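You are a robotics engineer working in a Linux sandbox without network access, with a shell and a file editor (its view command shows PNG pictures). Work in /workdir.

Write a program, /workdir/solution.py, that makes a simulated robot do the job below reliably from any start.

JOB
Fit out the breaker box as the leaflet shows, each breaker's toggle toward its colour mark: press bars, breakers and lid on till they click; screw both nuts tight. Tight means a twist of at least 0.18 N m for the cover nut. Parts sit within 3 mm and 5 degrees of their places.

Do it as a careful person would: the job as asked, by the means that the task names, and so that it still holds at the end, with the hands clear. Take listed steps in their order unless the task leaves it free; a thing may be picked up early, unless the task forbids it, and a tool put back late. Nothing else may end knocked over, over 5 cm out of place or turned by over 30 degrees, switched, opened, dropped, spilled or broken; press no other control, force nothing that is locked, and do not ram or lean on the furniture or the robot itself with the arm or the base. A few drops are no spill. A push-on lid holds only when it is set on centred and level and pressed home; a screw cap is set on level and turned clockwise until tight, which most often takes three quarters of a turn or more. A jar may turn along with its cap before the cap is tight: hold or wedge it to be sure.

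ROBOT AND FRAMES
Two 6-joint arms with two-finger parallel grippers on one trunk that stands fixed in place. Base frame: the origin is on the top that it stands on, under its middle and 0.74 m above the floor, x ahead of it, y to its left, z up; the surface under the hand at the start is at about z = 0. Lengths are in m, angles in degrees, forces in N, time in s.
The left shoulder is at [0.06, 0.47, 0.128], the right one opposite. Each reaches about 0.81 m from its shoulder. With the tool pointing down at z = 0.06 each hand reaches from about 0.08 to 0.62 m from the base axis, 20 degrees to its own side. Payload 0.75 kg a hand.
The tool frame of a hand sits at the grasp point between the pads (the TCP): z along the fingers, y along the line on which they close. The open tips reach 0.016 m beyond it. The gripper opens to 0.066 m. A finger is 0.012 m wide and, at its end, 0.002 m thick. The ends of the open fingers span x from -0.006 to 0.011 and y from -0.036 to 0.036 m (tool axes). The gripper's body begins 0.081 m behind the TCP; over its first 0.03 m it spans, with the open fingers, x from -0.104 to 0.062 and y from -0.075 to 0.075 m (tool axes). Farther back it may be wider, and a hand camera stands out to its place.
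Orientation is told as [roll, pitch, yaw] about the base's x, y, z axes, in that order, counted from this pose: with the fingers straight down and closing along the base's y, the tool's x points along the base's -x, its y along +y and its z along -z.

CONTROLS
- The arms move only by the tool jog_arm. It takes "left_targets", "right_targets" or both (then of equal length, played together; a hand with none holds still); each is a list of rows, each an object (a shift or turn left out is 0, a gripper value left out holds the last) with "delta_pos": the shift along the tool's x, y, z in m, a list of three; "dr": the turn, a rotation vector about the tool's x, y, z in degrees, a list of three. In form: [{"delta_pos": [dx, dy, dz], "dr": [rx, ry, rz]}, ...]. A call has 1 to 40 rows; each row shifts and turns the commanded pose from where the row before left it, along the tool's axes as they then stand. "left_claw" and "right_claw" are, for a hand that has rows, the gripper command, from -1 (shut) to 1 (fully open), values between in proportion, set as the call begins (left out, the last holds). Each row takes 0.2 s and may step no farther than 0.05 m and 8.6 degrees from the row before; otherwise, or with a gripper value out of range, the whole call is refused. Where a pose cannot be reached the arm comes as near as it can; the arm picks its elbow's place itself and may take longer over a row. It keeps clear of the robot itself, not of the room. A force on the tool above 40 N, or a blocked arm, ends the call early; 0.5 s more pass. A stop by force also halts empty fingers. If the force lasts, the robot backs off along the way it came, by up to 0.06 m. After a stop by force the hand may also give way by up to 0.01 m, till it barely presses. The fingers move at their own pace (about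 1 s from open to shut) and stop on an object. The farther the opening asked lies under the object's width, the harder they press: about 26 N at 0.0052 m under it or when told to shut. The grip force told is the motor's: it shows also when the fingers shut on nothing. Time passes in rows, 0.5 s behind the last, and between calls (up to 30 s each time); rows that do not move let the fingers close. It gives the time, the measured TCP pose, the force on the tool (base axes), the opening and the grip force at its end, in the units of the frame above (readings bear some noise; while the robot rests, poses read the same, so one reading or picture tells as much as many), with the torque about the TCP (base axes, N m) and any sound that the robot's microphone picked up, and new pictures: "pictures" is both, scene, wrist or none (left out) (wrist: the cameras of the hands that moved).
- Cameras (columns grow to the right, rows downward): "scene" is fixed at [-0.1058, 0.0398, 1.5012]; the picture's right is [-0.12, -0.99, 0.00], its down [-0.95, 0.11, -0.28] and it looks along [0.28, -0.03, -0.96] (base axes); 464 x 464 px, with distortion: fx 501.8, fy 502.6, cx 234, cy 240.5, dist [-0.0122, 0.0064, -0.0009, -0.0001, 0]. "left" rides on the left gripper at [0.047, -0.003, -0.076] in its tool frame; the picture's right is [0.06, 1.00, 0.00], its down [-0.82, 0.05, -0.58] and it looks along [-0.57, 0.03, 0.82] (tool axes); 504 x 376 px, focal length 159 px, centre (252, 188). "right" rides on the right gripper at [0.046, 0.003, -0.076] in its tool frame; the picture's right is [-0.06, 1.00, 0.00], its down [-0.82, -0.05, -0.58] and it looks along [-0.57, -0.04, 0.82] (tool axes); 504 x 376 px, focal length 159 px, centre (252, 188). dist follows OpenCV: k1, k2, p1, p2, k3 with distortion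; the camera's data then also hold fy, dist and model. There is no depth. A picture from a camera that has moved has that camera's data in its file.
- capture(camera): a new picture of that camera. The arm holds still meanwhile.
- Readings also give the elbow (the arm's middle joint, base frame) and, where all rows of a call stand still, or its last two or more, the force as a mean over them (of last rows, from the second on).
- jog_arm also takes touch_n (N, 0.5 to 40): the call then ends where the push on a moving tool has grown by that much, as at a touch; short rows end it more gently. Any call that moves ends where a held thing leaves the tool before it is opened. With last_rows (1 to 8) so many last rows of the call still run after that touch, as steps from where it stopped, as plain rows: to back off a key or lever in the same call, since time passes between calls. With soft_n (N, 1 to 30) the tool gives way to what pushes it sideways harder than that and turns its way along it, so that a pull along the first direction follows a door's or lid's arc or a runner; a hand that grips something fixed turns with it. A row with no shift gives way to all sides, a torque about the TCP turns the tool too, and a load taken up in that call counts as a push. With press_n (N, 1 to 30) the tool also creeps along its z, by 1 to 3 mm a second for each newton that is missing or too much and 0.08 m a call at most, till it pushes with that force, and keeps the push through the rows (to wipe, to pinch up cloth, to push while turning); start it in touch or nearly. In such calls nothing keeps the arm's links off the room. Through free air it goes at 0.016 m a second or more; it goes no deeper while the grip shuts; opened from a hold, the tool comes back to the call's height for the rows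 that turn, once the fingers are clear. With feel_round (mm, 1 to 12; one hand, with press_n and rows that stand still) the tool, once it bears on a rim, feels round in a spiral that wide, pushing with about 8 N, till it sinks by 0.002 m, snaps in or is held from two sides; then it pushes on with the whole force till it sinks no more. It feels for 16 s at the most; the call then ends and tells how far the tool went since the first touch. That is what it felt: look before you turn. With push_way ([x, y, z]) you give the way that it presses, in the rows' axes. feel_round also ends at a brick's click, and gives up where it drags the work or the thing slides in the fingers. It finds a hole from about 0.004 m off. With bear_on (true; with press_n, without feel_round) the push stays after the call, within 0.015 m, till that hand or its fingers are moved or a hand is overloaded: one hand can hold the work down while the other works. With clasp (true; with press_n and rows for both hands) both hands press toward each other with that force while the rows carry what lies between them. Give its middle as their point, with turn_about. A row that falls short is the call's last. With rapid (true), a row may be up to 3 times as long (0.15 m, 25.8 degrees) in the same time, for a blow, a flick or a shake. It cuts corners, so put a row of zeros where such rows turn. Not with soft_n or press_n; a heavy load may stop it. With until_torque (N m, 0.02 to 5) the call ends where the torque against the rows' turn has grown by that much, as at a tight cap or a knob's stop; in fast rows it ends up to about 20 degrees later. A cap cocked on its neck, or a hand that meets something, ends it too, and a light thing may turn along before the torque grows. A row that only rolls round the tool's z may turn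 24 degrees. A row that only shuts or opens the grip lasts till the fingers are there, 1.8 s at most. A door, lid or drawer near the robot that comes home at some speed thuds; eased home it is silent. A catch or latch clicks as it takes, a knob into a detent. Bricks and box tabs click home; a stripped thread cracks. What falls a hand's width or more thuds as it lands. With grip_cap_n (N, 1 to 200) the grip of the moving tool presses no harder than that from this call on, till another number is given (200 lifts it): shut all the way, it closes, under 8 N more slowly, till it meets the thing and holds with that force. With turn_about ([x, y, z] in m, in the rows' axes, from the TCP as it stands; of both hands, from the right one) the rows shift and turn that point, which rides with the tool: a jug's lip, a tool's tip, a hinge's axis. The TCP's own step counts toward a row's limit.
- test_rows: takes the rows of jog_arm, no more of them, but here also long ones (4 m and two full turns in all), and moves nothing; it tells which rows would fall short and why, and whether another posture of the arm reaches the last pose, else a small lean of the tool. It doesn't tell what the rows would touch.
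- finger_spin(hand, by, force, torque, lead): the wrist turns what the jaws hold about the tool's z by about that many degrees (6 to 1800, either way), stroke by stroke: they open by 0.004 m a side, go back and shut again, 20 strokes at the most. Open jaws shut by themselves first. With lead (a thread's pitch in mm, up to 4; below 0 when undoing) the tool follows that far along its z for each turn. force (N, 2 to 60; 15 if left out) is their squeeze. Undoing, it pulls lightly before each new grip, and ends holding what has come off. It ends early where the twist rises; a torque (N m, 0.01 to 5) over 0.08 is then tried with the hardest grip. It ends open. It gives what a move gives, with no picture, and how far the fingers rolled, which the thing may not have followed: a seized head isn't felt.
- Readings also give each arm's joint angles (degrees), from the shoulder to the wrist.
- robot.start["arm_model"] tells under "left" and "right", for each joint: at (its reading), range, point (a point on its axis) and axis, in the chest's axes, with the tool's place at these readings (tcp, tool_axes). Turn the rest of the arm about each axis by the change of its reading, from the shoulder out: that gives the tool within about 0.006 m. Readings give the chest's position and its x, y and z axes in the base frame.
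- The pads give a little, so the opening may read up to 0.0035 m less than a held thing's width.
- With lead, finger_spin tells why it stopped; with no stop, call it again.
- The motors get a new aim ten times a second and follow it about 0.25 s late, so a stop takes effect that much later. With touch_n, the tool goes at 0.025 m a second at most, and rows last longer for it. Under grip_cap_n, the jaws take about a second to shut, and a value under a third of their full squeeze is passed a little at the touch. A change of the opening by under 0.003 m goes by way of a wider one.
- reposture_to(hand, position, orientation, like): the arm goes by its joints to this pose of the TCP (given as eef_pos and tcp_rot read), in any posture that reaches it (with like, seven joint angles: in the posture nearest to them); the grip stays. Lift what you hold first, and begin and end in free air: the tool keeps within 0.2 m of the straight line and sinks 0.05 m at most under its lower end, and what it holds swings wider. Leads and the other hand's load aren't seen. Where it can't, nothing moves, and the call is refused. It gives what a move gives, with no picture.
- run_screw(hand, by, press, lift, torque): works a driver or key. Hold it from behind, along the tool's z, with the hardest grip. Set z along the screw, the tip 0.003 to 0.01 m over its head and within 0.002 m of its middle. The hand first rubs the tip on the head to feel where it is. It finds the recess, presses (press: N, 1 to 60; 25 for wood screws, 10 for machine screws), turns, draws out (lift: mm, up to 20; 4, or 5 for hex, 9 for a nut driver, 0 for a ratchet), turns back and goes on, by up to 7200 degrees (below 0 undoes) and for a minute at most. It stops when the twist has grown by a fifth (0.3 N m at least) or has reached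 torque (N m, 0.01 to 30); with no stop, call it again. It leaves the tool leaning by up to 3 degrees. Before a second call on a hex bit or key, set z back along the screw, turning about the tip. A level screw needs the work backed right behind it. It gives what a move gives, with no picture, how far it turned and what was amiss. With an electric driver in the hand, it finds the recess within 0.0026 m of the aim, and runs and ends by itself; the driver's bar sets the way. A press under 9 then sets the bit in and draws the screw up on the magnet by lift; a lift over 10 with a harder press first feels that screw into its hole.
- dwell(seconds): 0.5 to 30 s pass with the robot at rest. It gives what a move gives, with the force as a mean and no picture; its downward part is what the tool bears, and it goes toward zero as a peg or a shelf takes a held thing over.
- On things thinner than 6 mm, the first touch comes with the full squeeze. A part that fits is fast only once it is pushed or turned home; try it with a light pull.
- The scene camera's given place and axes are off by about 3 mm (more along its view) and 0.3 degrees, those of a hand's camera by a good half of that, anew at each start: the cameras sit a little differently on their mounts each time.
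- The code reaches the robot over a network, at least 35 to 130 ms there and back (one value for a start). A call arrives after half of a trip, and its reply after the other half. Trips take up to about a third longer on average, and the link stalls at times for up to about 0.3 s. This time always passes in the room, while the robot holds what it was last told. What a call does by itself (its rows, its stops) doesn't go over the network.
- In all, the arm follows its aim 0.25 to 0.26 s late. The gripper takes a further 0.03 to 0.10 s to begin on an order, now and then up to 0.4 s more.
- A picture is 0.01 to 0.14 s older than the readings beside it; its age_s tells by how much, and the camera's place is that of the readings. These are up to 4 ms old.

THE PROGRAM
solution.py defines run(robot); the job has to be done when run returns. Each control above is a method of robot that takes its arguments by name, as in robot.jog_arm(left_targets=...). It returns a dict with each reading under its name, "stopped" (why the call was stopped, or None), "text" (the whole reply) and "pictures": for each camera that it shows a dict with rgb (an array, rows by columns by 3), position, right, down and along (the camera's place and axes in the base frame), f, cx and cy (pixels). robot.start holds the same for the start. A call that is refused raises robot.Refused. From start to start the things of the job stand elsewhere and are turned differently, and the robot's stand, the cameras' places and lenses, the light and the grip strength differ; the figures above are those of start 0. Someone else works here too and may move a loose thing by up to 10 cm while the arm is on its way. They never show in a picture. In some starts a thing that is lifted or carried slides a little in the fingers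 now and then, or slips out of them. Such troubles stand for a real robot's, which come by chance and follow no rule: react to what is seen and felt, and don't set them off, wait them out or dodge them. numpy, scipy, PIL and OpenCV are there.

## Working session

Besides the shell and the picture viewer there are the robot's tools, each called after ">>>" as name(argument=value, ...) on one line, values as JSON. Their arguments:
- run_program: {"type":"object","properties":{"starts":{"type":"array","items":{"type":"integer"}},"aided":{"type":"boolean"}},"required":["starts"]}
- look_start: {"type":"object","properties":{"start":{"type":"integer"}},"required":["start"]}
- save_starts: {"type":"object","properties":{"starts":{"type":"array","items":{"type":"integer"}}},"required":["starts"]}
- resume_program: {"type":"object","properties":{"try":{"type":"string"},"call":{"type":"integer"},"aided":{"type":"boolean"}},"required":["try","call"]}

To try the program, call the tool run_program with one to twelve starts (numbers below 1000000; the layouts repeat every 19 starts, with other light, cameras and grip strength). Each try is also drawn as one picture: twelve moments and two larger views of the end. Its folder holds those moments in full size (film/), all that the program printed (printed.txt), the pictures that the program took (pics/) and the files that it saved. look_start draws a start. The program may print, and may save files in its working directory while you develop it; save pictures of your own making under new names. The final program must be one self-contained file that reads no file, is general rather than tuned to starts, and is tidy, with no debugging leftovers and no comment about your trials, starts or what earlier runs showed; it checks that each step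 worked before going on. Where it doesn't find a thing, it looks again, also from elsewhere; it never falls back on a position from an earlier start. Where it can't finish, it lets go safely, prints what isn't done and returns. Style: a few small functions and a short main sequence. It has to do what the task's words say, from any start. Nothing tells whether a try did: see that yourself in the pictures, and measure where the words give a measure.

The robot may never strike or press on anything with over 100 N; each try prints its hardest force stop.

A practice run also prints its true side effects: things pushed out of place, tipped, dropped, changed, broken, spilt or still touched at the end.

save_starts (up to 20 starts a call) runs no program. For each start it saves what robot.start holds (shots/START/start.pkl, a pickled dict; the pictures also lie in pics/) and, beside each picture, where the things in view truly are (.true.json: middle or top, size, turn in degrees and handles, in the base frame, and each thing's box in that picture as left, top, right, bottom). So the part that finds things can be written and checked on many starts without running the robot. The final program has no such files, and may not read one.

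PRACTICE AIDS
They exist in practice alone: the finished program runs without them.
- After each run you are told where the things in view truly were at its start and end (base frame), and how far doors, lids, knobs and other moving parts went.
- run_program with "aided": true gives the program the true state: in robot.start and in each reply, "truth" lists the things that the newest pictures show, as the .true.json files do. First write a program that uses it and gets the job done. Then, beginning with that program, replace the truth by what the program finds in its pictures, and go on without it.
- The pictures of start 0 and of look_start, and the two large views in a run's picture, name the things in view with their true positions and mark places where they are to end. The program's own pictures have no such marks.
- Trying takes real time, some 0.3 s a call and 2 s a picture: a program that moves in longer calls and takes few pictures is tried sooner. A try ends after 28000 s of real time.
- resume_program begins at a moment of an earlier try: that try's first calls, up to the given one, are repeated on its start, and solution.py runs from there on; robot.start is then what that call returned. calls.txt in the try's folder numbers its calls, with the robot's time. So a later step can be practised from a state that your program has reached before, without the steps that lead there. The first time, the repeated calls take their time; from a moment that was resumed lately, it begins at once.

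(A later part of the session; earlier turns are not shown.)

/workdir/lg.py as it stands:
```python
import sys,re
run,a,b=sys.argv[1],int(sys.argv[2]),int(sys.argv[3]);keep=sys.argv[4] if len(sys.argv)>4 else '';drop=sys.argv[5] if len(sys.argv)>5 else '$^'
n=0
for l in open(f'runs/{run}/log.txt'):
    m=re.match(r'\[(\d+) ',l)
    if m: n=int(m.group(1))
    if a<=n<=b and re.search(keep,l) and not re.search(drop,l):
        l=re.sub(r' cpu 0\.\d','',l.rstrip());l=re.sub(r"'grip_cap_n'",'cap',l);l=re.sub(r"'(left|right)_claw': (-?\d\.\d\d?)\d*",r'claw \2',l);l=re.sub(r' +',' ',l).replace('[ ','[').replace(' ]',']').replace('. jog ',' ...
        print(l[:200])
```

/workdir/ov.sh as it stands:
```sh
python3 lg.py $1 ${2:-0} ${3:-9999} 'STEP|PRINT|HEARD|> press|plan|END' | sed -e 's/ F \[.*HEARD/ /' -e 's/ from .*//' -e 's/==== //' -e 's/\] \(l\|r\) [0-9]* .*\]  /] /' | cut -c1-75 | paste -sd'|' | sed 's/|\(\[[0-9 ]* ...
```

>>> run_program(starts=[71,88,73,75,76,77,78,79,80,81,82,83], aided=true)

```text
start 71: the program ran to its end; ended at 1474 s after 854 calls; force stops 0; side effects: none; picture: runs/028_start71/film.png
truly, at the start (base frame, m): busbar comb middle [0.51, -0.025, 0.024], turned -90.0 degrees; breaker box cover middle [0.385, 0.413, 0.045], turned -140.0 degrees; earth terminal bar middle [0.43, -0.173, 0.021], turned 78.0 degrees; neutral terminal bar middle [0.464, 0.029, 0.021], turned -124.0 degrees; main breaker block middle [0.499, -0.53, 0.037], turned 87.0 degrees; twenty amp breaker middle [0.445, -0.24, 0.046], turned -90.0 degrees; ten amp breaker middle [0.3, -0.36, 0.046], turned -90.0 degrees; sixteen amp breaker middle [0.3, -0.24, 0.046], turned -90.0 degrees; sixteen amp breaker middle [0.445, -0.36, 0.046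], turned -90.0 degrees; twenty amp breaker middle [0.3, -0.42, 0.046], turned -90.0 degrees; ten amp breaker middle [0.445, -0.3, 0.046], turned -90.0 degrees; sixteen amp breaker middle [0.3, -0.3, 0.046], turned -90.0 degrees; cover nut middle [0.544, 0.1, 0.019], turned 104.0 degrees; cover nut middle [0.429, 0.099, 0.019], turned 175.0 degrees; window lid middle [0.375, 0.187, 0.021], turned 0.0 degrees; breaker box back middle [0.315, -0.025, 0.052], turned -90.0 degrees
truly, at the end (base frame, m): breaker box cover middle [0.314, -0.027, 0.059], turned 90.0 degrees; main breaker block middle [0.314, 0.038, 0.054], turned -90.0 degrees; twenty amp breaker middle [0.314, -0.062, 0.054], turned -90.0 degrees; ten amp breaker middle [0.314, -0.08, 0.054], turned -90.0 degrees; sixteen amp breaker middle [0.314, -0.098, 0.054], turned -90.0 degrees; sixteen amp breaker middle [0.314, -0.044, 0.054], turned -90.0 degrees; twenty amp breaker middle [0.314, 0.011, 0.054], turned -90.0 degrees; ten amp breaker middle [0.314, -0.007, 0.054], turned -90.0 degrees; sixteen amp breaker middle [0.314, -0.026, 0.054], turned -90.0 degrees; cover nut middle [0.314, -0.151, 0.09], turned -93.0 degrees; cover nut middle [0.314, 0.099, 0.09], turned -23.0 degrees; window lid middle [0.314, -0.027, 0.099], turned -90.0 degrees; breaker box back middle [0.314, -0.026, 0.052], turned -90.0 degrees
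[81] Mishap: the earth bar is no longer held as it was.
[101] Mishap: the earth bar is not where it was.
[580] Mishap: the cover is no longer held as it was.

start 88: the program ran to its end; ended at 1104 s after 653 calls; force stops 0; side effects: none; picture: runs/028_start88/film.png
truly, at the start (base frame, m): busbar comb middle [0.51, 0.025, 0.024], turned -90.0 degrees; breaker box cover middle [0.359, 0.468, 0.045], turned 74.0 degrees; earth terminal bar middle [0.529, -0.237, 0.021], turned -110.0 degrees; neutral terminal bar middle [0.455, -0.134, 0.021], turned 120.0 degrees; main breaker block middle [0.532, -0.344, 0.046], turned -7.0 degrees; twenty amp breaker middle [0.445, -0.19, 0.046], turned -90.0 degrees; ten amp breaker middle [0.3, -0.31, 0.046], turned -90.0 degrees; sixteen amp breaker middle [0.3, -0.19, 0.046], turned -90.0 degrees; sixteen amp breaker middle [0.445, -0.31, 0.046], turned -90.0 degrees; twenty amp breaker middle [0.3, -0.37, 0.046], turned -90.0 degrees; ten amp breaker middle [0.445, -0.25, 0.046], turned -90.0 degrees; sixteen amp breaker middle [0.3, -0.25, 0.046], turned -90.0 degrees; cover nut middle [0.54, -0.177, 0.019], turned -54.0 degrees; cover nut middle [0.525, -0.09, 0.019], turned 102.0 degrees; window lid middle [0.281, 0.263, 0.021], turned -180.0 degrees; breaker box back middle [0.315, 0.025, 0.052], turned -90.0 degrees
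truly, at the end (base frame, m): breaker box cover middle [0.31, 0.028, 0.059], turned 90.0 degrees; main breaker block middle [0.31, 0.092, 0.054], turned -90.0 degrees; twenty amp breaker middle [0.311, -0.009, 0.054], turned -90.0 degrees; ten amp breaker middle [0.311, -0.027, 0.054], turned -90.0 degrees; sixteen amp breaker middle [0.311, -0.045, 0.054], turned -90.0 degrees; sixteen amp breaker middle [0.311, 0.028, 0.054], turned -90.0 degrees; twenty amp breaker middle [0.31, 0.064, 0.054], turned -90.0 degrees; ten amp breaker middle [0.31, 0.046, 0.054], turned -90.0 degrees; sixteen amp breaker middle [0.311, 0.01, 0.054], turned -90.0 degrees; cover nut middle [0.311, -0.097, 0.09], turned -58.0 degrees; cover nut middle [0.31, 0.153, 0.09], turned -147.0 degrees; window lid middle [0.31, 0.028, 0.099], turned 90.0 degrees; breaker box back middle [0.311, 0.028, 0.052], turned -90.0 degrees

start 73: the program ran to its end; ended at 1044 s after 597 calls; force stops 0; side effects: none; picture: runs/028_start73/film.png
truly, at the start (base frame, m): busbar comb middle [0.51, -0.075, 0.024], turned -90.0 degrees; breaker box cover middle [0.398, 0.321, 0.045], turned -154.0 degrees; earth terminal bar middle [0.451, -0.148, 0.021], turned 171.0 degrees; neutral terminal bar middle [0.538, -0.223, 0.021], turned -85.0 degrees; main breaker block middle [0.525, -0.359, 0.046], turned -4.0 degrees; twenty amp breaker middle [0.445, -0.29, 0.046], turned -90.0 degrees; ten amp breaker middle [0.3, -0.41, 0.046], turned -90.0 degrees; sixteen amp breaker middle [0.3, -0.29, 0.046], turned -90.0 degrees; sixteen amp breaker middle [0.445, -0.41, 0.046], turned -90.0 degrees; twenty amp breaker middle [0.3, -0.47, 0.046], turned -90.0 degrees; ten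 amp breaker middle [0.445, -0.35, 0.046], turned -90.0 degrees; sixteen amp breaker middle [0.3, -0.35, 0.046], turned -90.0 degrees; cover nut middle [0.457, 0.076, 0.019], turned 51.0 degrees; cover nut middle [0.443, 0.028, 0.019], turned -103.0 degrees; window lid middle [0.375, 0.137, 0.021], turned 0.0 degrees
truly, at the end (base frame, m): breaker box cover middle [0.313, -0.072, 0.059], turned 90.0 degrees; main breaker block middle [0.313, -0.01, 0.054], turned -90.0 degrees; twenty amp breaker middle [0.313, -0.11, 0.054], turned -90.0 degrees; ten amp breaker middle [0.313, -0.055, 0.054], turned -90.0 degrees; sixteen amp breaker middle [0.313, -0.146, 0.054], turned -90.0 degrees; sixteen amp breaker middle [0.313, -0.073, 0.054], turned -90.0 degrees; twenty amp breaker middle [0.313, -0.037, 0.054], turned -90.0 degrees; ten amp breaker middle [0.313, -0.128, 0.054], turned -90.0 degrees; sixteen amp breaker middle [0.313, -0.092, 0.054], turned -90.0 degrees; cover nut middle [0.313, 0.052, 0.09], turned 111.0 degrees; cover nut middle [0.313, -0.198, 0.09], turned 152.0 degrees; window lid middle [0.313, -0.072, 0.099], turned 90.0 degrees; breaker box back middle [0.313, -0.073, 0.052], turned -90.0 degrees; breaker box work board middle [0.374, -0.074, 0.01], turned -90.0 degrees
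[457] Mishap: the nut is not where it was.

start 75: the program ran to its end; ended at 1272 s after 754 calls; force stops 0; side effects: none; picture: runs/028_start75/film.png
truly, at the start (base frame, m): busbar comb middle [0.51, 0.025, 0.024], turned -90.0 degrees; breaker box cover middle [0.45, 0.403, 0.044], turned -1.0 degrees; earth terminal bar middle [0.532, -0.257, 0.021], turned 40.0 degrees; neutral terminal bar middle [0.464, 0.042, 0.021], turned -117.0 degrees; main breaker block middle [0.406, -0.439, 0.043], turned 180.0 degrees; twenty amp breaker middle [0.445, -0.19, 0.046], turned -90.0 degrees; ten amp breaker middle [0.3, -0.31, 0.046], turned -90.0 degrees; sixteen amp breaker middle [0.3, -0.19, 0.046], turned -90.0 degrees; sixteen amp breaker middle [0.445, -0.31, 0.046], turned -90.0 degrees; twenty amp breaker middle [0.3, -0.37, 0.046], turned -90.0 degrees; ten amp breaker middle [0.445, -0.25, 0.046], turned -90.0 degrees; sixteen amp breaker middle [0.3, -0.25, 0.046], turned -90.0 degrees; cover nut middle [0.524, 0.201, 0.019], turned 123.0 degrees; cover nut middle [0.529, -0.189, 0.019], turned -170.0 degrees; window lid middle [0.375, 0.237, 0.021], turned 0.0 degrees; breaker box back middle [0.315, 0.025, 0.052], turned -90.0 degrees
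truly, at the end (base frame, m): breaker box cover middle [0.311, 0.024, 0.059], turned -90.0 degrees; main breaker block middle [0.311, 0.088, 0.054], turned -90.0 degrees; twenty amp breaker middle [0.311, 0.061, 0.054], turned -90.0 degrees; ten amp breaker middle [0.312, -0.03, 0.054], turned -90.0 degrees; sixteen amp breaker middle [0.312, -0.048, 0.054], turned -90.0 degrees; sixteen amp breaker middle [0.312, 0.025, 0.054], turned -90.0 degrees; twenty amp breaker middle [0.312, -0.012, 0.054], turned -90.0 degrees; ten amp breaker middle [0.312, 0.043, 0.054], turned -89.0 degrees; sixteen amp breaker middle [0.312, 0.006, 0.054], turned -90.0 degrees; cover nut middle [0.311, 0.15, 0.09], turned 121.0 degrees; cover nut middle [0.312, -0.1, 0.09], turned 173.0 degrees; window lid middle [0.311, 0.024, 0.099], turned -90.0 degrees; breaker box back middle [0.312, 0.025, 0.052], turned -90.0 degrees
[336] Mishap: the yellow breaker is no longer held as it was.

start 76: the program ran to its end; ended at 1149 s after 705 calls; force stops 0; side effects: none; picture: runs/028_start76/film.png
truly, at the start (base frame, m): busbar comb middle [0.46, -0.025, 0.024], turned -90.0 degrees; breaker box cover middle [0.341, 0.36, 0.045], turned -10.0 degrees; earth terminal bar middle [0.416, -0.047, 0.021], turned -117.0 degrees; neutral terminal bar middle [0.405, 0.057, 0.021], turned 18.0 degrees; main breaker block middle [0.459, -0.467, 0.043], turned -11.0 degrees; twenty amp breaker middle [0.395, -0.24, 0.046], turned -90.0 degrees; ten amp breaker middle [0.25, -0.36, 0.046], turned -90.0 degrees; sixteen amp breaker middle [0.25, -0.24, 0.046], turned -90.0 degrees; sixteen amp breaker middle [0.395, -0.36, 0.046], turned -90.0 degrees; twenty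 amp breaker middle [0.25, -0.42, 0.046], turned -90.0 degrees; ten amp breaker middle [0.395, -0.3, 0.046], turned -90.0 degrees; sixteen amp breaker middle [0.25, -0.3, 0.046], turned -90.0 degrees; cover nut middle [0.485, -0.225, 0.019], turned -66.0 degrees; cover nut middle [0.169, -0.26, 0.019], turned 153.0 degrees; window lid middle [0.384, 0.186, 0.021], turned -9.0 degrees; breaker box back middle [0.265, -0.025, 0.052], turned -90.0 degrees
truly, at the end (base frame, m): breaker box cover middle [0.263, -0.027, 0.059], turned -90.0 degrees; main breaker block middle [0.263, 0.037, 0.054], turned -90.0 degrees; twenty amp breaker middle [0.263, -0.063, 0.054], turned -90.0 degrees; ten amp breaker middle [0.263, -0.008, 0.054], turned -90.0 degrees; sixteen amp breaker middle [0.263, -0.099, 0.054], turned -90.0 degrees; sixteen amp breaker middle [0.263, -0.026, 0.054], turned -90.0 degrees; twenty amp breaker middle [0.263, 0.01, 0.054], turned -90.0 degrees; ten amp breaker middle [0.263, -0.081, 0.054], turned -90.0 degrees; sixteen amp breaker middle [0.263, -0.045, 0.054], turned -90.0 degrees; cover nut middle [0.263, -0.151, 0.09], turned -119.0 degrees; cover nut middle [0.263, 0.099, 0.09], turned 54.0 degrees; window lid middle [0.263, -0.027, 0.099], turned -90.0 degrees; breaker box back middle [0.263, -0.026, 0.052], turned -90.0 degrees; breaker box work board middle [0.324, -0.026, 0.01], turned -90.0 degrees

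start 77: the program ran to its end; ended at 1034 s after 615 calls; force stops 0; side effects: none; picture: runs/028_start77/film.png
truly, at the start (base frame, m): busbar comb middle [0.51, -0.075, 0.024], turned -90.0 degrees; breaker box cover middle [0.302, 0.326, 0.045], turned 27.0 degrees; earth terminal bar middle [0.453, -0.103, 0.021], turned -134.0 degrees; neutral terminal bar middle [0.482, -0.029, 0.021], turned -78.0 degrees; main breaker block middle [0.335, -0.622, 0.037], turned 48.0 degrees; twenty amp breaker middle [0.445, -0.29, 0.046], turned -90.0 degrees; ten amp breaker middle [0.3, -0.41, 0.046], turned -90.0 degrees; sixteen amp breaker middle [0.3, -0.29, 0.046], turned -90.0 degrees; sixteen amp breaker middle [0.445, -0.41, 0.046], turned -90.0 degrees; twenty amp breaker middle [0.3, -0.47, 0.046], turned -90.0 degrees; ten amp breaker middle [0.445, -0.35, 0.046], turned -90.0 degrees; sixteen amp breaker middle [0.3, -0.35, 0.046], turned -90.0 degrees; cover nut middle [0.494, 0.131, 0.019], turned 61.0 degrees; cover nut middle [0.47, -0.25, 0.019], turned 132.0 degrees; window lid middle [0.375, 0.137, 0.021], turned 0.0 degrees; breaker box back middle [0.315, -0.075, 0.052], turned -90.0 degrees
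truly, at the end (base frame, m): breaker box cover middle [0.313, -0.075, 0.059], turned 90.0 degrees; main breaker block middle [0.313, -0.011, 0.054], turned -90.0 degrees; twenty amp breaker middle [0.313, -0.111, 0.054], turned -90.0 degrees; ten amp breaker middle [0.313, -0.057, 0.054], turned -90.0 degrees; sixteen amp breaker middle [0.313, -0.148, 0.054], turned -90.0 degrees; sixteen amp breaker middle [0.313, -0.075, 0.054], turned -90.0 degrees; twenty amp breaker middle [0.313, -0.039, 0.054], turned -90.0 degrees; ten amp breaker middle [0.313, -0.13, 0.054], turned -90.0 degrees; sixteen amp breaker middle [0.313, -0.093, 0.054], turned -90.0 degrees; cover nut middle [0.313, 0.05, 0.09], turned 45.0 degrees; cover nut middle [0.313, -0.2, 0.09], turned 56.0 degrees; window lid middle [0.313, -0.075, 0.099], turned 90.0 degrees; breaker box back middle [0.313, -0.075, 0.052], turned -90.0 degrees; breaker box work board middle [0.374, -0.076, 0.01], turned -90.0 degrees

start 78: the program ran to its end; ended at 1023 s after 624 calls; force stops 0; side effects: none; picture: runs/028_start78/film.png
truly, at the start (base frame, m): busbar comb middle [0.51, 0.025, 0.024], turned -90.0 degrees; breaker box cover middle [0.362, 0.44, 0.045], turned 177.0 degrees; neutral terminal bar middle [0.532, 0.156, 0.021], turned -18.0 degrees; main breaker block middle [0.504, -0.408, 0.046], turned -43.0 degrees; twenty amp breaker middle [0.445, -0.19, 0.046], turned -90.0 degrees; ten amp breaker middle [0.3, -0.31, 0.046], turned -90.0 degrees; sixteen amp breaker middle [0.3, -0.19, 0.046], turned -90.0 degrees; sixteen amp breaker middle [0.445, -0.31, 0.046], turned -90.0 degrees; twenty amp breaker middle [0.3, -0.37, 0.046], turned -90.0 degrees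; ten amp breaker middle [0.445, -0.25, 0.046], turned -90.0 degrees; sixteen amp breaker middle [0.3, -0.25, 0.046], turned -90.0 degrees; cover nut middle [0.507, 0.203, 0.019], turned -90.0 degrees; cover nut middle [0.48, -0.149, 0.019], turned 41.0 degrees; window lid middle [0.375, 0.237, 0.021], turned 0.0 degrees; breaker box back middle [0.315, 0.025, 0.052], turned -90.0 degrees; breaker box work board middle [0.375, 0.025, 0.01], turned -90.0 degrees
truly, at the end (base frame, m): breaker box cover middle [0.313, 0.026, 0.059], turned 90.0 degrees; main breaker block middle [0.313, 0.09, 0.054], turned -90.0 degrees; twenty amp breaker middle [0.313, -0.01, 0.054], turned -90.0 degrees; ten amp breaker middle [0.313, -0.028, 0.054], turned -90.0 degrees; sixteen amp breaker middle [0.313, 0.008, 0.054], turned -90.0 degrees; sixteen amp breaker middle [0.313, -0.047, 0.054], turned -90.0 degrees; twenty amp breaker middle [0.313, 0.063, 0.054], turned -90.0 degrees; ten amp breaker middle [0.313, 0.044, 0.054], turned -90.0 degrees; sixteen amp breaker middle [0.313, 0.026, 0.054], turned -90.0 degrees; cover nut middle [0.313, 0.151, 0.09], turned 17.0 degrees; cover nut middle [0.313, -0.099, 0.09], turned -98.0 degrees; window lid middle [0.313, 0.026, 0.099], turned -90.0 degrees; breaker box back middle [0.313, 0.026, 0.052], turned -90.0 degrees; breaker box work board middle [0.374, 0.026, 0.01], turned -90.0 degrees

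start 79: the program ran to its end; ended at 1194 s after 746 calls; force stops 0; side effects: none; picture: runs/028_start79/film.png
truly, at the start (base frame, m): busbar comb middle [0.51, 0.025, 0.024], turned -90.0 degrees; breaker box cover middle [0.369, 0.443, 0.045], turned -139.0 degrees; earth terminal bar middle [0.546, -0.241, 0.021], turned -22.0 degrees; neutral terminal bar middle [0.474, 0.15, 0.021], turned 83.0 degrees; main breaker block middle [0.202, -0.282, 0.046], turned 0.0 degrees; twenty amp breaker middle [0.445, -0.19, 0.046], turned -90.0 degrees; ten amp breaker middle [0.3, -0.31, 0.046], turned -90.0 degrees; sixteen amp breaker middle [0.3, -0.19, 0.046], turned -90.0 degrees; sixteen amp breaker middle [0.445, -0.31, 0.046], turned -90.0 degrees; twenty amp breaker middle [0.3, -0.37, 0.046], turned -90.0 degrees; ten amp breaker middle [0.445, -0.25, 0.046], turned -90.0 degrees; sixteen amp breaker middle [0.3, -0.25, 0.046], turned -90.0 degrees; cover nut middle [0.521, 0.229, 0.019], turned 174.0 degrees; cover nut middle [0.535, -0.351, 0.019], turned 43.0 degrees; window lid middle [0.375, 0.237, 0.021], turned 0.0 degrees; breaker box back middle [0.315, 0.025, 0.052], turned -90.0 degrees
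truly, at the end (base frame, m): breaker box cover middle [0.313, 0.025, 0.059], turned 90.0 degrees; main breaker block middle [0.314, 0.087, 0.054], turned -90.0 degrees; twenty amp breaker middle [0.314, -0.013, 0.054], turned -91.0 degrees; ten amp breaker middle [0.314, -0.031, 0.054], turned -90.0 degrees; sixteen amp breaker middle [0.314, 0.006, 0.054], turned -90.0 degrees; sixteen amp breaker middle [0.314, -0.049, 0.054], turned -91.0 degrees; twenty amp breaker middle [0.314, 0.06, 0.054], turned -90.0 degrees; ten amp breaker middle [0.314, 0.042, 0.054], turned -90.0 degrees; sixteen amp breaker middle [0.314, 0.024, 0.054], turned -90.0 degrees; cover nut middle [0.314, 0.149, 0.09], turned -114.0 degrees; cover nut middle [0.314, -0.101, 0.09], turned -40.0 degrees; window lid middle [0.313, 0.025, 0.099], turned -90.0 degrees; breaker box back middle [0.314, 0.024, 0.052], turned -90.0 degrees

start 80: the program ran to its end; ended at 1490 s after 968 calls; force stops 0; side effects: none; picture: runs/028_start80/film.png
truly, at the start (base frame, m): busbar comb middle [0.46, 0.075, 0.024], turned -90.0 degrees; breaker box cover middle [0.356, 0.519, 0.045], turned 5.0 degrees; earth terminal bar middle [0.523, -0.198, 0.017], turned -31.0 degrees; neutral terminal bar middle [0.439, 0.289, 0.021], turned -61.0 degrees; main breaker block middle [0.347, -0.415, 0.042], turned -15.0 degrees; twenty amp breaker middle [0.395, -0.14, 0.046], turned -90.0 degrees; ten amp breaker middle [0.25, -0.26, 0.046], turned -90.0 degrees; sixteen amp breaker middle [0.25, -0.14, 0.046], turned -90.0 degrees; sixteen amp breaker middle [0.395, -0.26, 0.046], turned -90.0 degrees; twenty amp breaker middle [0.25, -0.32, 0.046], turned -90.0 degrees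; ten amp breaker middle [0.395, -0.2, 0.046], turned -90.0 degrees; sixteen amp breaker middle [0.25, -0.2, 0.046], turned -90.0 degrees; cover nut middle [0.468, 0.192, 0.019], turned -125.0 degrees; cover nut middle [0.382, 0.18, 0.019], turned -152.0 degrees; window lid middle [0.287, 0.303, 0.021], turned -180.0 degrees; breaker box back middle [0.265, 0.075, 0.052], turned -90.0 degrees
truly, at the end (base frame, m): breaker box cover middle [0.263, 0.075, 0.059], turned -90.0 degrees; main breaker block middle [0.262, 0.138, 0.054], turned -90.0 degrees; twenty amp breaker middle [0.262, 0.038, 0.054], turned -90.0 degrees; ten amp breaker middle [0.262, 0.02, 0.054], turned -90.0 degrees; sixteen amp breaker middle [0.262, 0.002, 0.054], turned -90.0 degrees; sixteen amp breaker middle [0.262, 0.056, 0.054], turned -90.0 degrees; twenty amp breaker middle [0.262, 0.111, 0.054], turned -90.0 degrees; ten amp breaker middle [0.262, 0.093, 0.054], turned -90.0 degrees; sixteen amp breaker middle [0.262, 0.075, 0.054], turned -90.0 degrees; cover nut middle [0.262, -0.05, 0.09], turned 17.0 degrees; cover nut middle [0.262, 0.2, 0.09], turned -158.0 degrees; window lid middle [0.263, 0.075, 0.099], turned 90.0 degrees; breaker box back middle [0.262, 0.075, 0.052], turned -90.0 degrees; breaker box work board middle [0.323, 0.075, 0.01], turned -90.0 degrees
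[708] Mishap: the nut is not where it was.

start 81: the program ran to its end; ended at 1096 s after 662 calls; force stops 0; side effects: none; picture: runs/028_start81/film.png
truly, at the start (base frame, m): busbar comb middle [0.46, 0.075, 0.024], turned -90.0 degrees; breaker box cover middle [0.428, 0.459, 0.044], turned -4.0 degrees; earth terminal bar middle [0.427, -0.101, 0.021], turned -174.0 degrees; neutral terminal bar middle [0.406, -0.051, 0.021], turned 107.0 degrees; main breaker block middle [0.264, -0.47, 0.037], turned -92.0 degrees; twenty amp breaker middle [0.395, -0.14, 0.046], turned -90.0 degrees; ten amp breaker middle [0.25, -0.26, 0.046], turned -90.0 degrees; sixteen amp breaker middle [0.25, -0.14, 0.046], turned -90.0 degrees; sixteen amp breaker middle [0.395, -0.26, 0.046], turned -90.0 degrees; twenty amp breaker middle [0.25, -0.32, 0.046], turned -90.0 degrees; ten amp breaker middle [0.395, -0.2, 0.046], turned -90.0 degrees; sixteen amp breaker middle [0.25, -0.2, 0.046], turned -90.0 degrees; cover nut middle [0.494, 0.004, 0.019], turned -24.0 degrees; cover nut middle [0.474, -0.157, 0.019], turned 18.0 degrees; window lid middle [0.325, 0.287, 0.021], turned 0.0 degrees; breaker box work board middle [0.325, 0.075, 0.01], turned -90.0 degrees
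truly, at the end (base frame, m): breaker box cover middle [0.263, 0.074, 0.059], turned -90.0 degrees; main breaker block middle [0.263, 0.138, 0.054], turned -90.0 degrees; twenty amp breaker middle [0.263, 0.038, 0.054], turned -90.0 degrees; ten amp breaker middle [0.263, 0.02, 0.054], turned -90.0 degrees; sixteen amp breaker middle [0.263, 0.002, 0.054], turned -90.0 degrees; sixteen amp breaker middle [0.263, 0.056, 0.054], turned -90.0 degrees; twenty amp breaker middle [0.263, 0.111, 0.054], turned -90.0 degrees; ten amp breaker middle [0.263, 0.093, 0.054], turned -90.0 degrees; sixteen amp breaker middle [0.263, 0.074, 0.054], turned -90.0 degrees; cover nut middle [0.263, 0.199, 0.09], turned 49.0 degrees; cover nut middle [0.263, -0.051, 0.09], turned -33.0 degrees; window lid middle [0.263, 0.074, 0.099], turned -90.0 degrees; breaker box back middle [0.263, 0.074, 0.052], turned -90.0 degrees; breaker box work board middle [0.324, 0.074, 0.01], turned -90.0 degrees

start 82: the program ran to its end; ended at 902 s after 549 calls; force stops 0; side effects: none; picture: runs/028_start82/film.png
truly, at the start (base frame, m): busbar comb middle [0.46, 0.075, 0.024], turned -90.0 degrees; breaker box cover middle [0.349, 0.523, 0.045], turned 73.0 degrees; earth terminal bar middle [0.396, 0.016, 0.021], turned -70.0 degrees; neutral terminal bar middle [0.457, 0.255, 0.021], turned 152.0 degrees; main breaker block middle [0.217, -0.459, 0.037], turned 51.0 degrees; twenty amp breaker middle [0.395, -0.14, 0.046], turned -90.0 degrees; ten amp breaker middle [0.25, -0.26, 0.046], turned -90.0 degrees; sixteen amp breaker middle [0.25, -0.14, 0.046], turned -90.0 degrees; sixteen amp breaker middle [0.395, -0.26, 0.046], turned -90.0 degrees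; twenty amp breaker middle [0.25, -0.32, 0.046], turned -90.0 degrees; ten amp breaker middle [0.395, -0.2, 0.046], turned -90.0 degrees; sixteen amp breaker middle [0.25, -0.2, 0.046], turned -90.0 degrees; cover nut middle [0.396, 0.213, 0.019], turned 110.0 degrees; cover nut middle [0.481, -0.225, 0.019], turned 54.0 degrees; window lid middle [0.325, 0.287, 0.021], turned 0.0 degrees; breaker box back middle [0.265, 0.075, 0.052], turned -90.0 degrees
truly, at the end (base frame, m): breaker box cover middle [0.263, 0.074, 0.059], turned 90.0 degrees; main breaker block middle [0.264, 0.138, 0.054], turned -90.0 degrees; twenty amp breaker middle [0.263, 0.038, 0.054], turned -90.0 degrees; ten amp breaker middle [0.263, 0.019, 0.054], turned -90.0 degrees; sixteen amp breaker middle [0.263, 0.001, 0.054], turned -90.0 degrees; sixteen amp breaker middle [0.263, 0.056, 0.054], turned -90.0 degrees; twenty amp breaker middle [0.264, 0.11, 0.054], turned -91.0 degrees; ten amp breaker middle [0.263, 0.092, 0.054], turned -90.0 degrees; sixteen amp breaker middle [0.263, 0.074, 0.054], turned -90.0 degrees; cover nut middle [0.264, 0.199, 0.09], turned -70.0 degrees; cover nut middle [0.263, -0.051, 0.09], turned -34.0 degrees; window lid middle [0.263, 0.074, 0.099], turned -90.0 degrees; breaker box back middle [0.263, 0.074, 0.052], turned -90.0 degrees; breaker box work board middle [0.324, 0.073, 0.01], turned -90.0 degrees

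start 83: the program ran to its end; ended at 1240 s after 747 calls; force stops 0; side effects: none; picture: runs/028_start83/film.png
truly, at the start (base frame, m): busbar comb middle [0.51, 0.025, 0.024], turned -90.0 degrees; breaker box cover middle [0.315, 0.447, 0.045], turned 84.0 degrees; earth terminal bar middle [0.439, -0.038, 0.021], turned -95.0 degrees; neutral terminal bar middle [0.481, 0.061, 0.021], turned -84.0 degrees; main breaker block middle [0.277, -0.444, 0.043], turned -179.0 degrees; twenty amp breaker middle [0.445, -0.19, 0.046], turned -90.0 degrees; ten amp breaker middle [0.3, -0.31, 0.046], turned -90.0 degrees; sixteen amp breaker middle [0.3, -0.19, 0.046], turned -90.0 degrees; sixteen amp breaker middle [0.445, -0.31, 0.046], turned -90.0 degrees; twenty amp breaker middle [0.3, -0.37, 0.046], turned -90.0 degrees; ten amp breaker middle [0.445, -0.25, 0.046], turned -90.0 degrees; sixteen amp breaker middle [0.3, -0.25, 0.046], turned -90.0 degrees; cover nut middle [0.533, 0.139, 0.019], turned -14.0 degrees; cover nut middle [0.593, -0.255, 0.01], turned -35.0 degrees; window lid middle [0.472, 0.273, 0.021], turned -94.0 degrees; breaker box back middle [0.315, 0.025, 0.052], turned -90.0 degrees
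truly, at the end (base frame, m): breaker box cover middle [0.314, 0.024, 0.059], turned 90.0 degrees; main breaker block middle [0.314, 0.088, 0.054], turned -90.0 degrees; twenty amp breaker middle [0.314, -0.012, 0.054], turned -90.0 degrees; ten amp breaker middle [0.314, -0.031, 0.054], turned -90.0 degrees; sixteen amp breaker middle [0.314, -0.049, 0.054], turned -90.0 degrees; sixteen amp breaker middle [0.314, 0.024, 0.054], turned -90.0 degrees; twenty amp breaker middle [0.314, 0.06, 0.054], turned -90.0 degrees; ten amp breaker middle [0.314, 0.042, 0.054], turned -90.0 degrees; sixteen amp breaker middle [0.314, 0.006, 0.054], turned -90.0 degrees; cover nut middle [0.314, 0.149, 0.09], turned 103.0 degrees; cover nut middle [0.314, -0.101, 0.09], turned -124.0 degrees; window lid middle [0.314, 0.024, 0.099], turned 90.0 degrees; breaker box back middle [0.314, 0.024, 0.052], turned -90.0 degrees
```

```bash
cd /workdir; grep -H 'refit .* 0.00 (' runs/028_start*/log.txt | sed 's/runs.//; s/.log.txt//; s/ \+/ /g; s/\[0. 0. 0.\]//g' | cut -c1-130; grep -oh 'HEARD [a-z, ]*' runs/02[5-8]_start*/log.txt | sed 's/ *$//' | sort | uniq -c; grep -h "until_torque': 0.27" runs/02[5-8]_start*/log.txt | sed -E 's/.*Tz (-?[0-9.]+) gap [0-9.]+( STOPPED stopped in row ([0-9]+))?.*/\1 \3/' | sort -n | awk '{printf "%s(%s) ",$1,$2}'; echo; sh ov.sh 028_start80 | cut -c1-900
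```

```text
028_start71:[101 214] refit earth bar 0.00 (0.12)   | true-est [-6. 1.9 -6.1] yaw 169 tilt 90
028_start73:[457 789] refit nut 0.00 (0.01)   | true-est [42.9 14.7 -0.8] yaw -11 tilt 0
028_start80:[708 1102] refit nut 0.00 (0.01)   | true-est [-75.7 34.6 -3.1] yaw -40 tilt 0
    178 HEARD pop
     17 HEARD pop, pop
      3 HEARD pop, pop, pop
     12 HEARD pop, snap
    714 HEARD snap
      2 HEARD snap, pop
-0.45(4) -0.41(3) -0.41(4) -0.39(7) -0.38(5) -0.36(11) -0.36(3) -0.36(4) -0.36(6) -0.35(3) -0.35(5) -0.35(6) -0.34(12) -0.34(3) -0.34(4) -0.33(8) -0.33(9) -0.32(3) -0.32(4) -0.32(6) -0.32(7) -0.32(8) -0.32(9) -0.31(11) -0.31(4) -0.31(8) -0.31(8) -0.3(5) -0.3(6) -0.3(8) -0.3(9) -0.29(6) -0.28(11) -0.28(13) -0.28(13) -0.28(3) -0.28(6) -0.28(6) -0.28(9) -0.27(3) -0.27(6) -0.27(7) -0.27(7) -0.26(12) -0.26(6) -0.25(8) -0.25(9) -0.24(3) -0.24(8) -0.23(11) -0.23(15) -0.23(3) -0.23(5) -0.23(8) -0.23(9) -0.23(9) -0.23(9) -0.22(13) -0.22(3) -0.22(4) -0.22(4) -0.21(11) -0.21(4) -0.21(6) -0.2(3) -0.2(5) -0.2(5) -0.2(7) -0.19(10) -0.19(3) -0.19(3) -0.16(3) -0.16(3) -0.16(4) -0.14(3) -0.14(5) -0.13(3) -0.12(4) -0.11(3) -0.11(3) -0.11(8) -0.11(8) -0.08(5) -0.08(6) -0.07(4) -0.04(3) -0.04(3) -0.03(3) -0.03(3) 0.37() 
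[69 125] STEP 0 earth bar open 0 cpu 73|[69 125] < plan earth bar right cost 2.5 lean 15 w 12 final True|[105 205] snap
[108 210] STEP 1 neutral bar open 0 cpu 76|[108 210] < plan neutral bar left cost 1.9 lean 0 w 12 final True|[127 242] snap
[130 246] STEP 2 main block open 0 cpu 80|[130 246] < plan main block right cost 2.1 lean 30 w 45 final True|[153 284] snap
[155 287] STEP 3 blue breaker open 0 cpu 83|[155 287] < plan blue breaker right cost 2.1 lean 20 w 45 final True|[175 320] snap|[176 321] pop|[177 323] > press main block y64 push 0|[187 342] > press earth bar y50 push 0|[198 362] > press neutral bar y-50 push 0|[206 379] > press blue breaker y36 push 0|[214 389] snap
[216 392] STEP 4 red breaker open 0 cpu 90|[216 392] < plan red breaker right cost 1.8 lean 20 w 45 final True|[260 451] snap
[262 454] STEP 5 yellow breaker open 0 cpu 94|[262 454] < plan yellow breaker right cost 1.6 lean 15 w 45 final True|[285 487] snap
[287 490] STEP 6 yellow breaker open 0 cpu 98|[287 490] < plan yellow breaker right cost 1.4 lean 15 w 45 final True|[308 520] snap
[310 523] STEP 7 blue breaker open 0 cpu 101|[310 523] < plan blue breaker right cost 1.4 lean 15 w 45 final True|[333 554] snap
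[335 557] STEP 8 red breaker open 0 cpu 104|[335 557] < plan red breaker right cost 1.4 lean 15 w 45 final True|[364 596] snap
[366 599] STEP 9 yellow breaker open 0 cpu 108|[366 599] < plan yellow breaker right cost 1.4 lean 15 w 45 final True|[391 632] snap
[393 636] STEP 10 comb open 0 cpu 111|[393 636] < plan comb left cost 2.9 lean 5 w 6 final True|[528 800] pop, pop|[535 810] > press yellow breaker y0 push 0|[545 828] > press red breaker y18 push 0|[552 836] snap|[554 839] > press yellow breaker y-18 push 0|[560 847] snap
[562 850] STEP 11 cover open 0 cpu 124|[562 850] < plan cover left cost 1.1 lean 0 w 52 final True
[596 900] STEP 12 nut open 0 cpu 129|[596 900] < plan nut left cost 0.9 lean 5 w 25 final True|[606 915] pop, pop|[632 956] > press main block y64 push 0|[639 973] snap|[641 976] > press blue breaker y36 push 0|[647 983] snap
[700 1086] STEP 13 nut open 0 cpu 135|[700 1086] < plan nut left cost 1.4 lean 15 w 25 final True|[708 1102] PRINT Mishap: the nut is not where it was.|[740 1159] < plan nut left cost 1.5 lean 15 w 25 final True
[824 1316] STEP 14 lid open 0 cpu 156|[824 1316] < plan lid left cost 0.3 lean 0 w 12 final True|[965 1482] snap|[968 1490] END cpu 163
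```

```bash
cd /workdir && python3 lg.py 028_start71 66 135 'STEP|PRINT|plan|refit|STOCK earth|check_hold|set_down|sink|STOPPED|ident' | cut -c1-180; python3 lg.py 028_start71 565 660 'STEP|PRINT|plan|refit|STOCK cover|check_hold|set_down|sink|STOPPED|HEARD' | cut -c1-180
```

```text
[69 122] ident cover 0.72 [382.3 413.4 8.7] yaw 130.2 tilt 0.1
[69 122] ident cover 0.22 [307.2 504.2 7.2] yaw 129.6 tilt 1.6
[69 122] ident comb 0.58 [509.3 -22 9.4] yaw 0.6 tilt 1.4
[69 122] ident yellow breaker 0.55 [297.6 -299.8 9.4] yaw -0.2 tilt 0.3
[69 122] ident yellow breaker 0.51 [297.3 -239.9 9.7] yaw -0.1 tilt 0.1
[69 122] ident yellow breaker 0.49 [443.7 -358.2 11.4] yaw -0.2 tilt 0.6
[69 122] ident red breaker 0.45 [443.2 -298.8 11.1] yaw -0.1 tilt 0.9
[69 122] ident red breaker 0.50 [298 -359.7 9.5] yaw -0.2 tilt 0.5
[69 122] ident blue breaker 0.47 [298 -419.8 9.8] yaw -0.1 tilt 0.5
[69 122] ident blue breaker 0.51 [443.3 -238 11] yaw 0.2 tilt 0.3
[69 122] ident main block 0.43 [498 -527.4 3.1] yaw 176.5 tilt 0.1
[69 122] ident lid 0.41 [372.2 187.1 10.9] yaw 90.0 tilt 0.4
[69 122] ident earth bar 0.22 [428.1 -169.2 7] yaw 168.4 tilt 1.6
[69 122] ident neutral bar 0.29 [461.2 28.2 5.9] yaw 145.3 tilt 1.2
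[69 122] ident nut 0.47 [541.9 96.6 6.8] yaw 0.5 tilt 2.7
[69 122] ident nut 0.45 [426.9 98.1 8.4] yaw -0.0 tilt 6.4
 STOCK earth bar [428.1 -169.2 9.3] yaw 168.4 tilt 1.6 | true-est [2.2 -3.9 -0] yaw 168 tilt 0
[69 122] ==== STEP 0 earth bar open 0 cpu 74
[69 122] < plan earth bar right cost 2.1 lean 0 w 12 final True from [428.1 -169.2 9.3] yaw -11.6 tilt 1.6 to [244.3 25.7 13] yaw -0.1 tilt 0.0
[72 161] refit earth bar 0.32 (0.32) [-0.5 -2.5 2.8] [0.6 1.5 0.2] | true-est [2.3 -1.3 -2.9] yaw 168 tilt 0
[72 161] refit blue breaker 0.67 (0.67) [-0.5 -0.4 0] [-0 0.2 -0.3] | true-est [2.2 -1.5 -1.7] yaw 0 tilt 0
[77 165] refit earth bar 0.32 (0.32) [-0 -0.5 -0.5] [-0 -0 -0.2] | true-est [2.3 -0.8 -2.3] yaw 168 tilt 0
[81 171] PRINT Mishap: the earth bar is no longer held as it was.
[99 194] ident blue breaker 0.45 [442.6 -238.4 11] yaw -0.1 tilt 0.7
[99 194] ident earth bar 0.13 [448.2 -179 5] yaw 169.2 tilt 1.4
 STOCK earth bar [448.2 -179 9.4] yaw 169.2 tilt 1.4 | true-est [-6 1.9 -6.1] yaw 169 tilt 90 cpu 15.3
[99 194] < plan earth bar right cost 1.9 lean 0 w 12 final True from [448.2 -179 9.4] yaw -10.8 tilt 1.4 to [244.3 25.7 13] yaw -0.1 tilt 0.0
[101 214] refit earth bar 0.00 (0.12) [0 0 0] [0 0 0] | true-est [-6 1.9 -6.1] yaw 169 tilt 90
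[101 214] PRINT Mishap: the earth bar is not where it was.
[119 236] ident blue breaker 0.48 [442.7 -238.5 11] yaw -0.1 tilt 0.5
[119 236] ident earth bar 0.46 [428.6 -172.4 13.3] yaw 67.9 tilt 89.5
[119 236] ident earth bar 0.34 [427.8 -177.2 24.2] yaw -157.6 tilt 88.0
 STOCK earth bar [428.6 -172.4 16] yaw 67.9 tilt 89.5 | true-est [1.9 -2.4 -1.1] yaw 169 tilt 90 cpu 34.6
[119 236] < plan earth bar right cost 42.1 lean 105 w 56 final False from [428.6 -172.4 16] yaw -112.1 tilt 89.5 to [417.7 -414.3 14.8] yaw 12.5 tilt 90.0 cpu 15.1
[121 270] refit earth bar 0.31 (0.31) [0 -1.1 0.7] [-0.2 -0.4 0.3] | true-est [1.8 -1.4 -1.9] yaw 169 tilt 90
[121 270] refit blue breaker 0.59 (0.59) [-0.3 0.1 0.2] [0.5 -0.2 0.3] | true-est [2.7 -1.6 -1.9] yaw 0 tilt 0
[125 273] refit earth bar 0.32 (0.32) [0.6 -0.3 0.2] [-0.2 -0.2 -0] | true-est [1.2 -1.1 -2.1] yaw 169 tilt 90
[130 279] < check_hold m-0.05 slid 0.6 far 0.36 | true-est [1.3 -1.4 -1.2] yaw 169 tilt 90
[130 279] > set_down
[135 291] < sink h 4.0 off [1.1 -0.1 4] [-0.1 -0.7 -0.1]
[566 976] ==== STEP 11 cover open 0 cpu 215
[566 976] < plan cover left cost 1.6 lean 15 w 52 final True from [382.3 413.4 9.1] yaw -49.8 tilt 0.1 to [312.2 -24.4 22.5] yaw 179.9 tilt 0.0
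[571 993] refit cover 0.78 (0.78) [0.2 0.1 -0.1] [-0.1 -0 -0.1] | true-est [2.5 -0.6 -0.4] yaw -50 tilt 0
[574 996] refit cover 0.72 (0.72) [-0 0.8 0.6] [0 -0.1 0.2] | true-est [2.5 -1.4 -1] yaw -50 tilt 0
[579 1003] < check_hold m-0.05 slid 0.3 far 0.63 | true-est [3 -1.8 -0.4] yaw -50 tilt 1
[580 1006] l 25 [403.9 382.5 204.7] F [7 -3 3] Tz 0.04 gap 0.0 STOPPED stopped in row 8 (left hand): the held thing left the tool; the commanded pose is now the measured one
[580 1006] PRINT Mishap: the cover is no longer held as it was.
 STOCK cover [376.8 416.5 9.3] yaw 132.8 tilt 0.2 | true-est [3.1 -0.6 -0.6] yaw -47 tilt 0 cpu 10.9
[598 1033] < plan cover left cost 1.6 lean 15 w 52 final True from [376.8 416.5 9.3] yaw -47.2 tilt 0.2 to [312.2 -24.4 22.5] yaw 179.9 tilt 0.0
[602 1056] refit cover 0.77 (0.77) [0.4 0.2 0.1] [0 -0.2 0] | true-est [2.9 -0.7 -0.7] yaw -47 tilt 0
[605 1058] refit cover 0.71 (0.71) [-0.2 0.4 0.3] [-0.1 0.1 0.1] | true-est [3.1 -1.2 -1] yaw -47 tilt 0
[610 1066] < check_hold m-0.05 slid 0.5 far 0.63 | true-est [2.1 -1.1 0.1] yaw -47 tilt 1
[612 1072] < check_hold m0.04 slid 0.0 far 0.59 | true-est [2.2 -1.6 0.5] yaw -180 tilt 1
[617 1078] < check_hold m0.12 slid 0.0 far 0.60 | true-est [2.6 -1.2 -0.1] yaw -180 tilt 0
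[624 1088] < sink h 2.4 off [-0.4 -0.7 2.4] [-0.2 0.1 0.1]
[629 1093] ==== STEP 12 nut open 0 cpu 236
[629 1093] < plan nut left cost 1.1 lean 5 w 25 final True from [426.9 98.1 10.9] yaw -89.7 tilt 6.4 to [312.4 100.6 86.6] yaw 89.9 tilt 0.0
[631 1098] refit nut 0.40 (0.40) [-0.1 2.9 -0.3] [-4.8 4.2 -0.3] | true-est [2.2 -2 -1.2] yaw -95 tilt 0
[634 1101] refit nut 0.38 (0.38) [0.7 -0.1 -0.3] [0 0 -0.1] | true-est [1.5 -1.8 -0.9] yaw -95 tilt 0
[639 1108] < check_hold m-0.05 slid 0.4 far 0.39 | true-est [1.8 -2.1 0.1] yaw -95 tilt 0
[641 1115] < check_hold m0.04 slid 0.0 far 0.31 | true-est [2.2 -1.8 -0.2] yaw 86 tilt 1
[645 1118] < check_hold m0.12 slid 0.0 far 0.31 | true-est [1.8 -2 -0.3] yaw 85 tilt 2
[648 1122] < sink h 0.1 off [-0.1 1.3 0.1] [0.3 -0 0]
```

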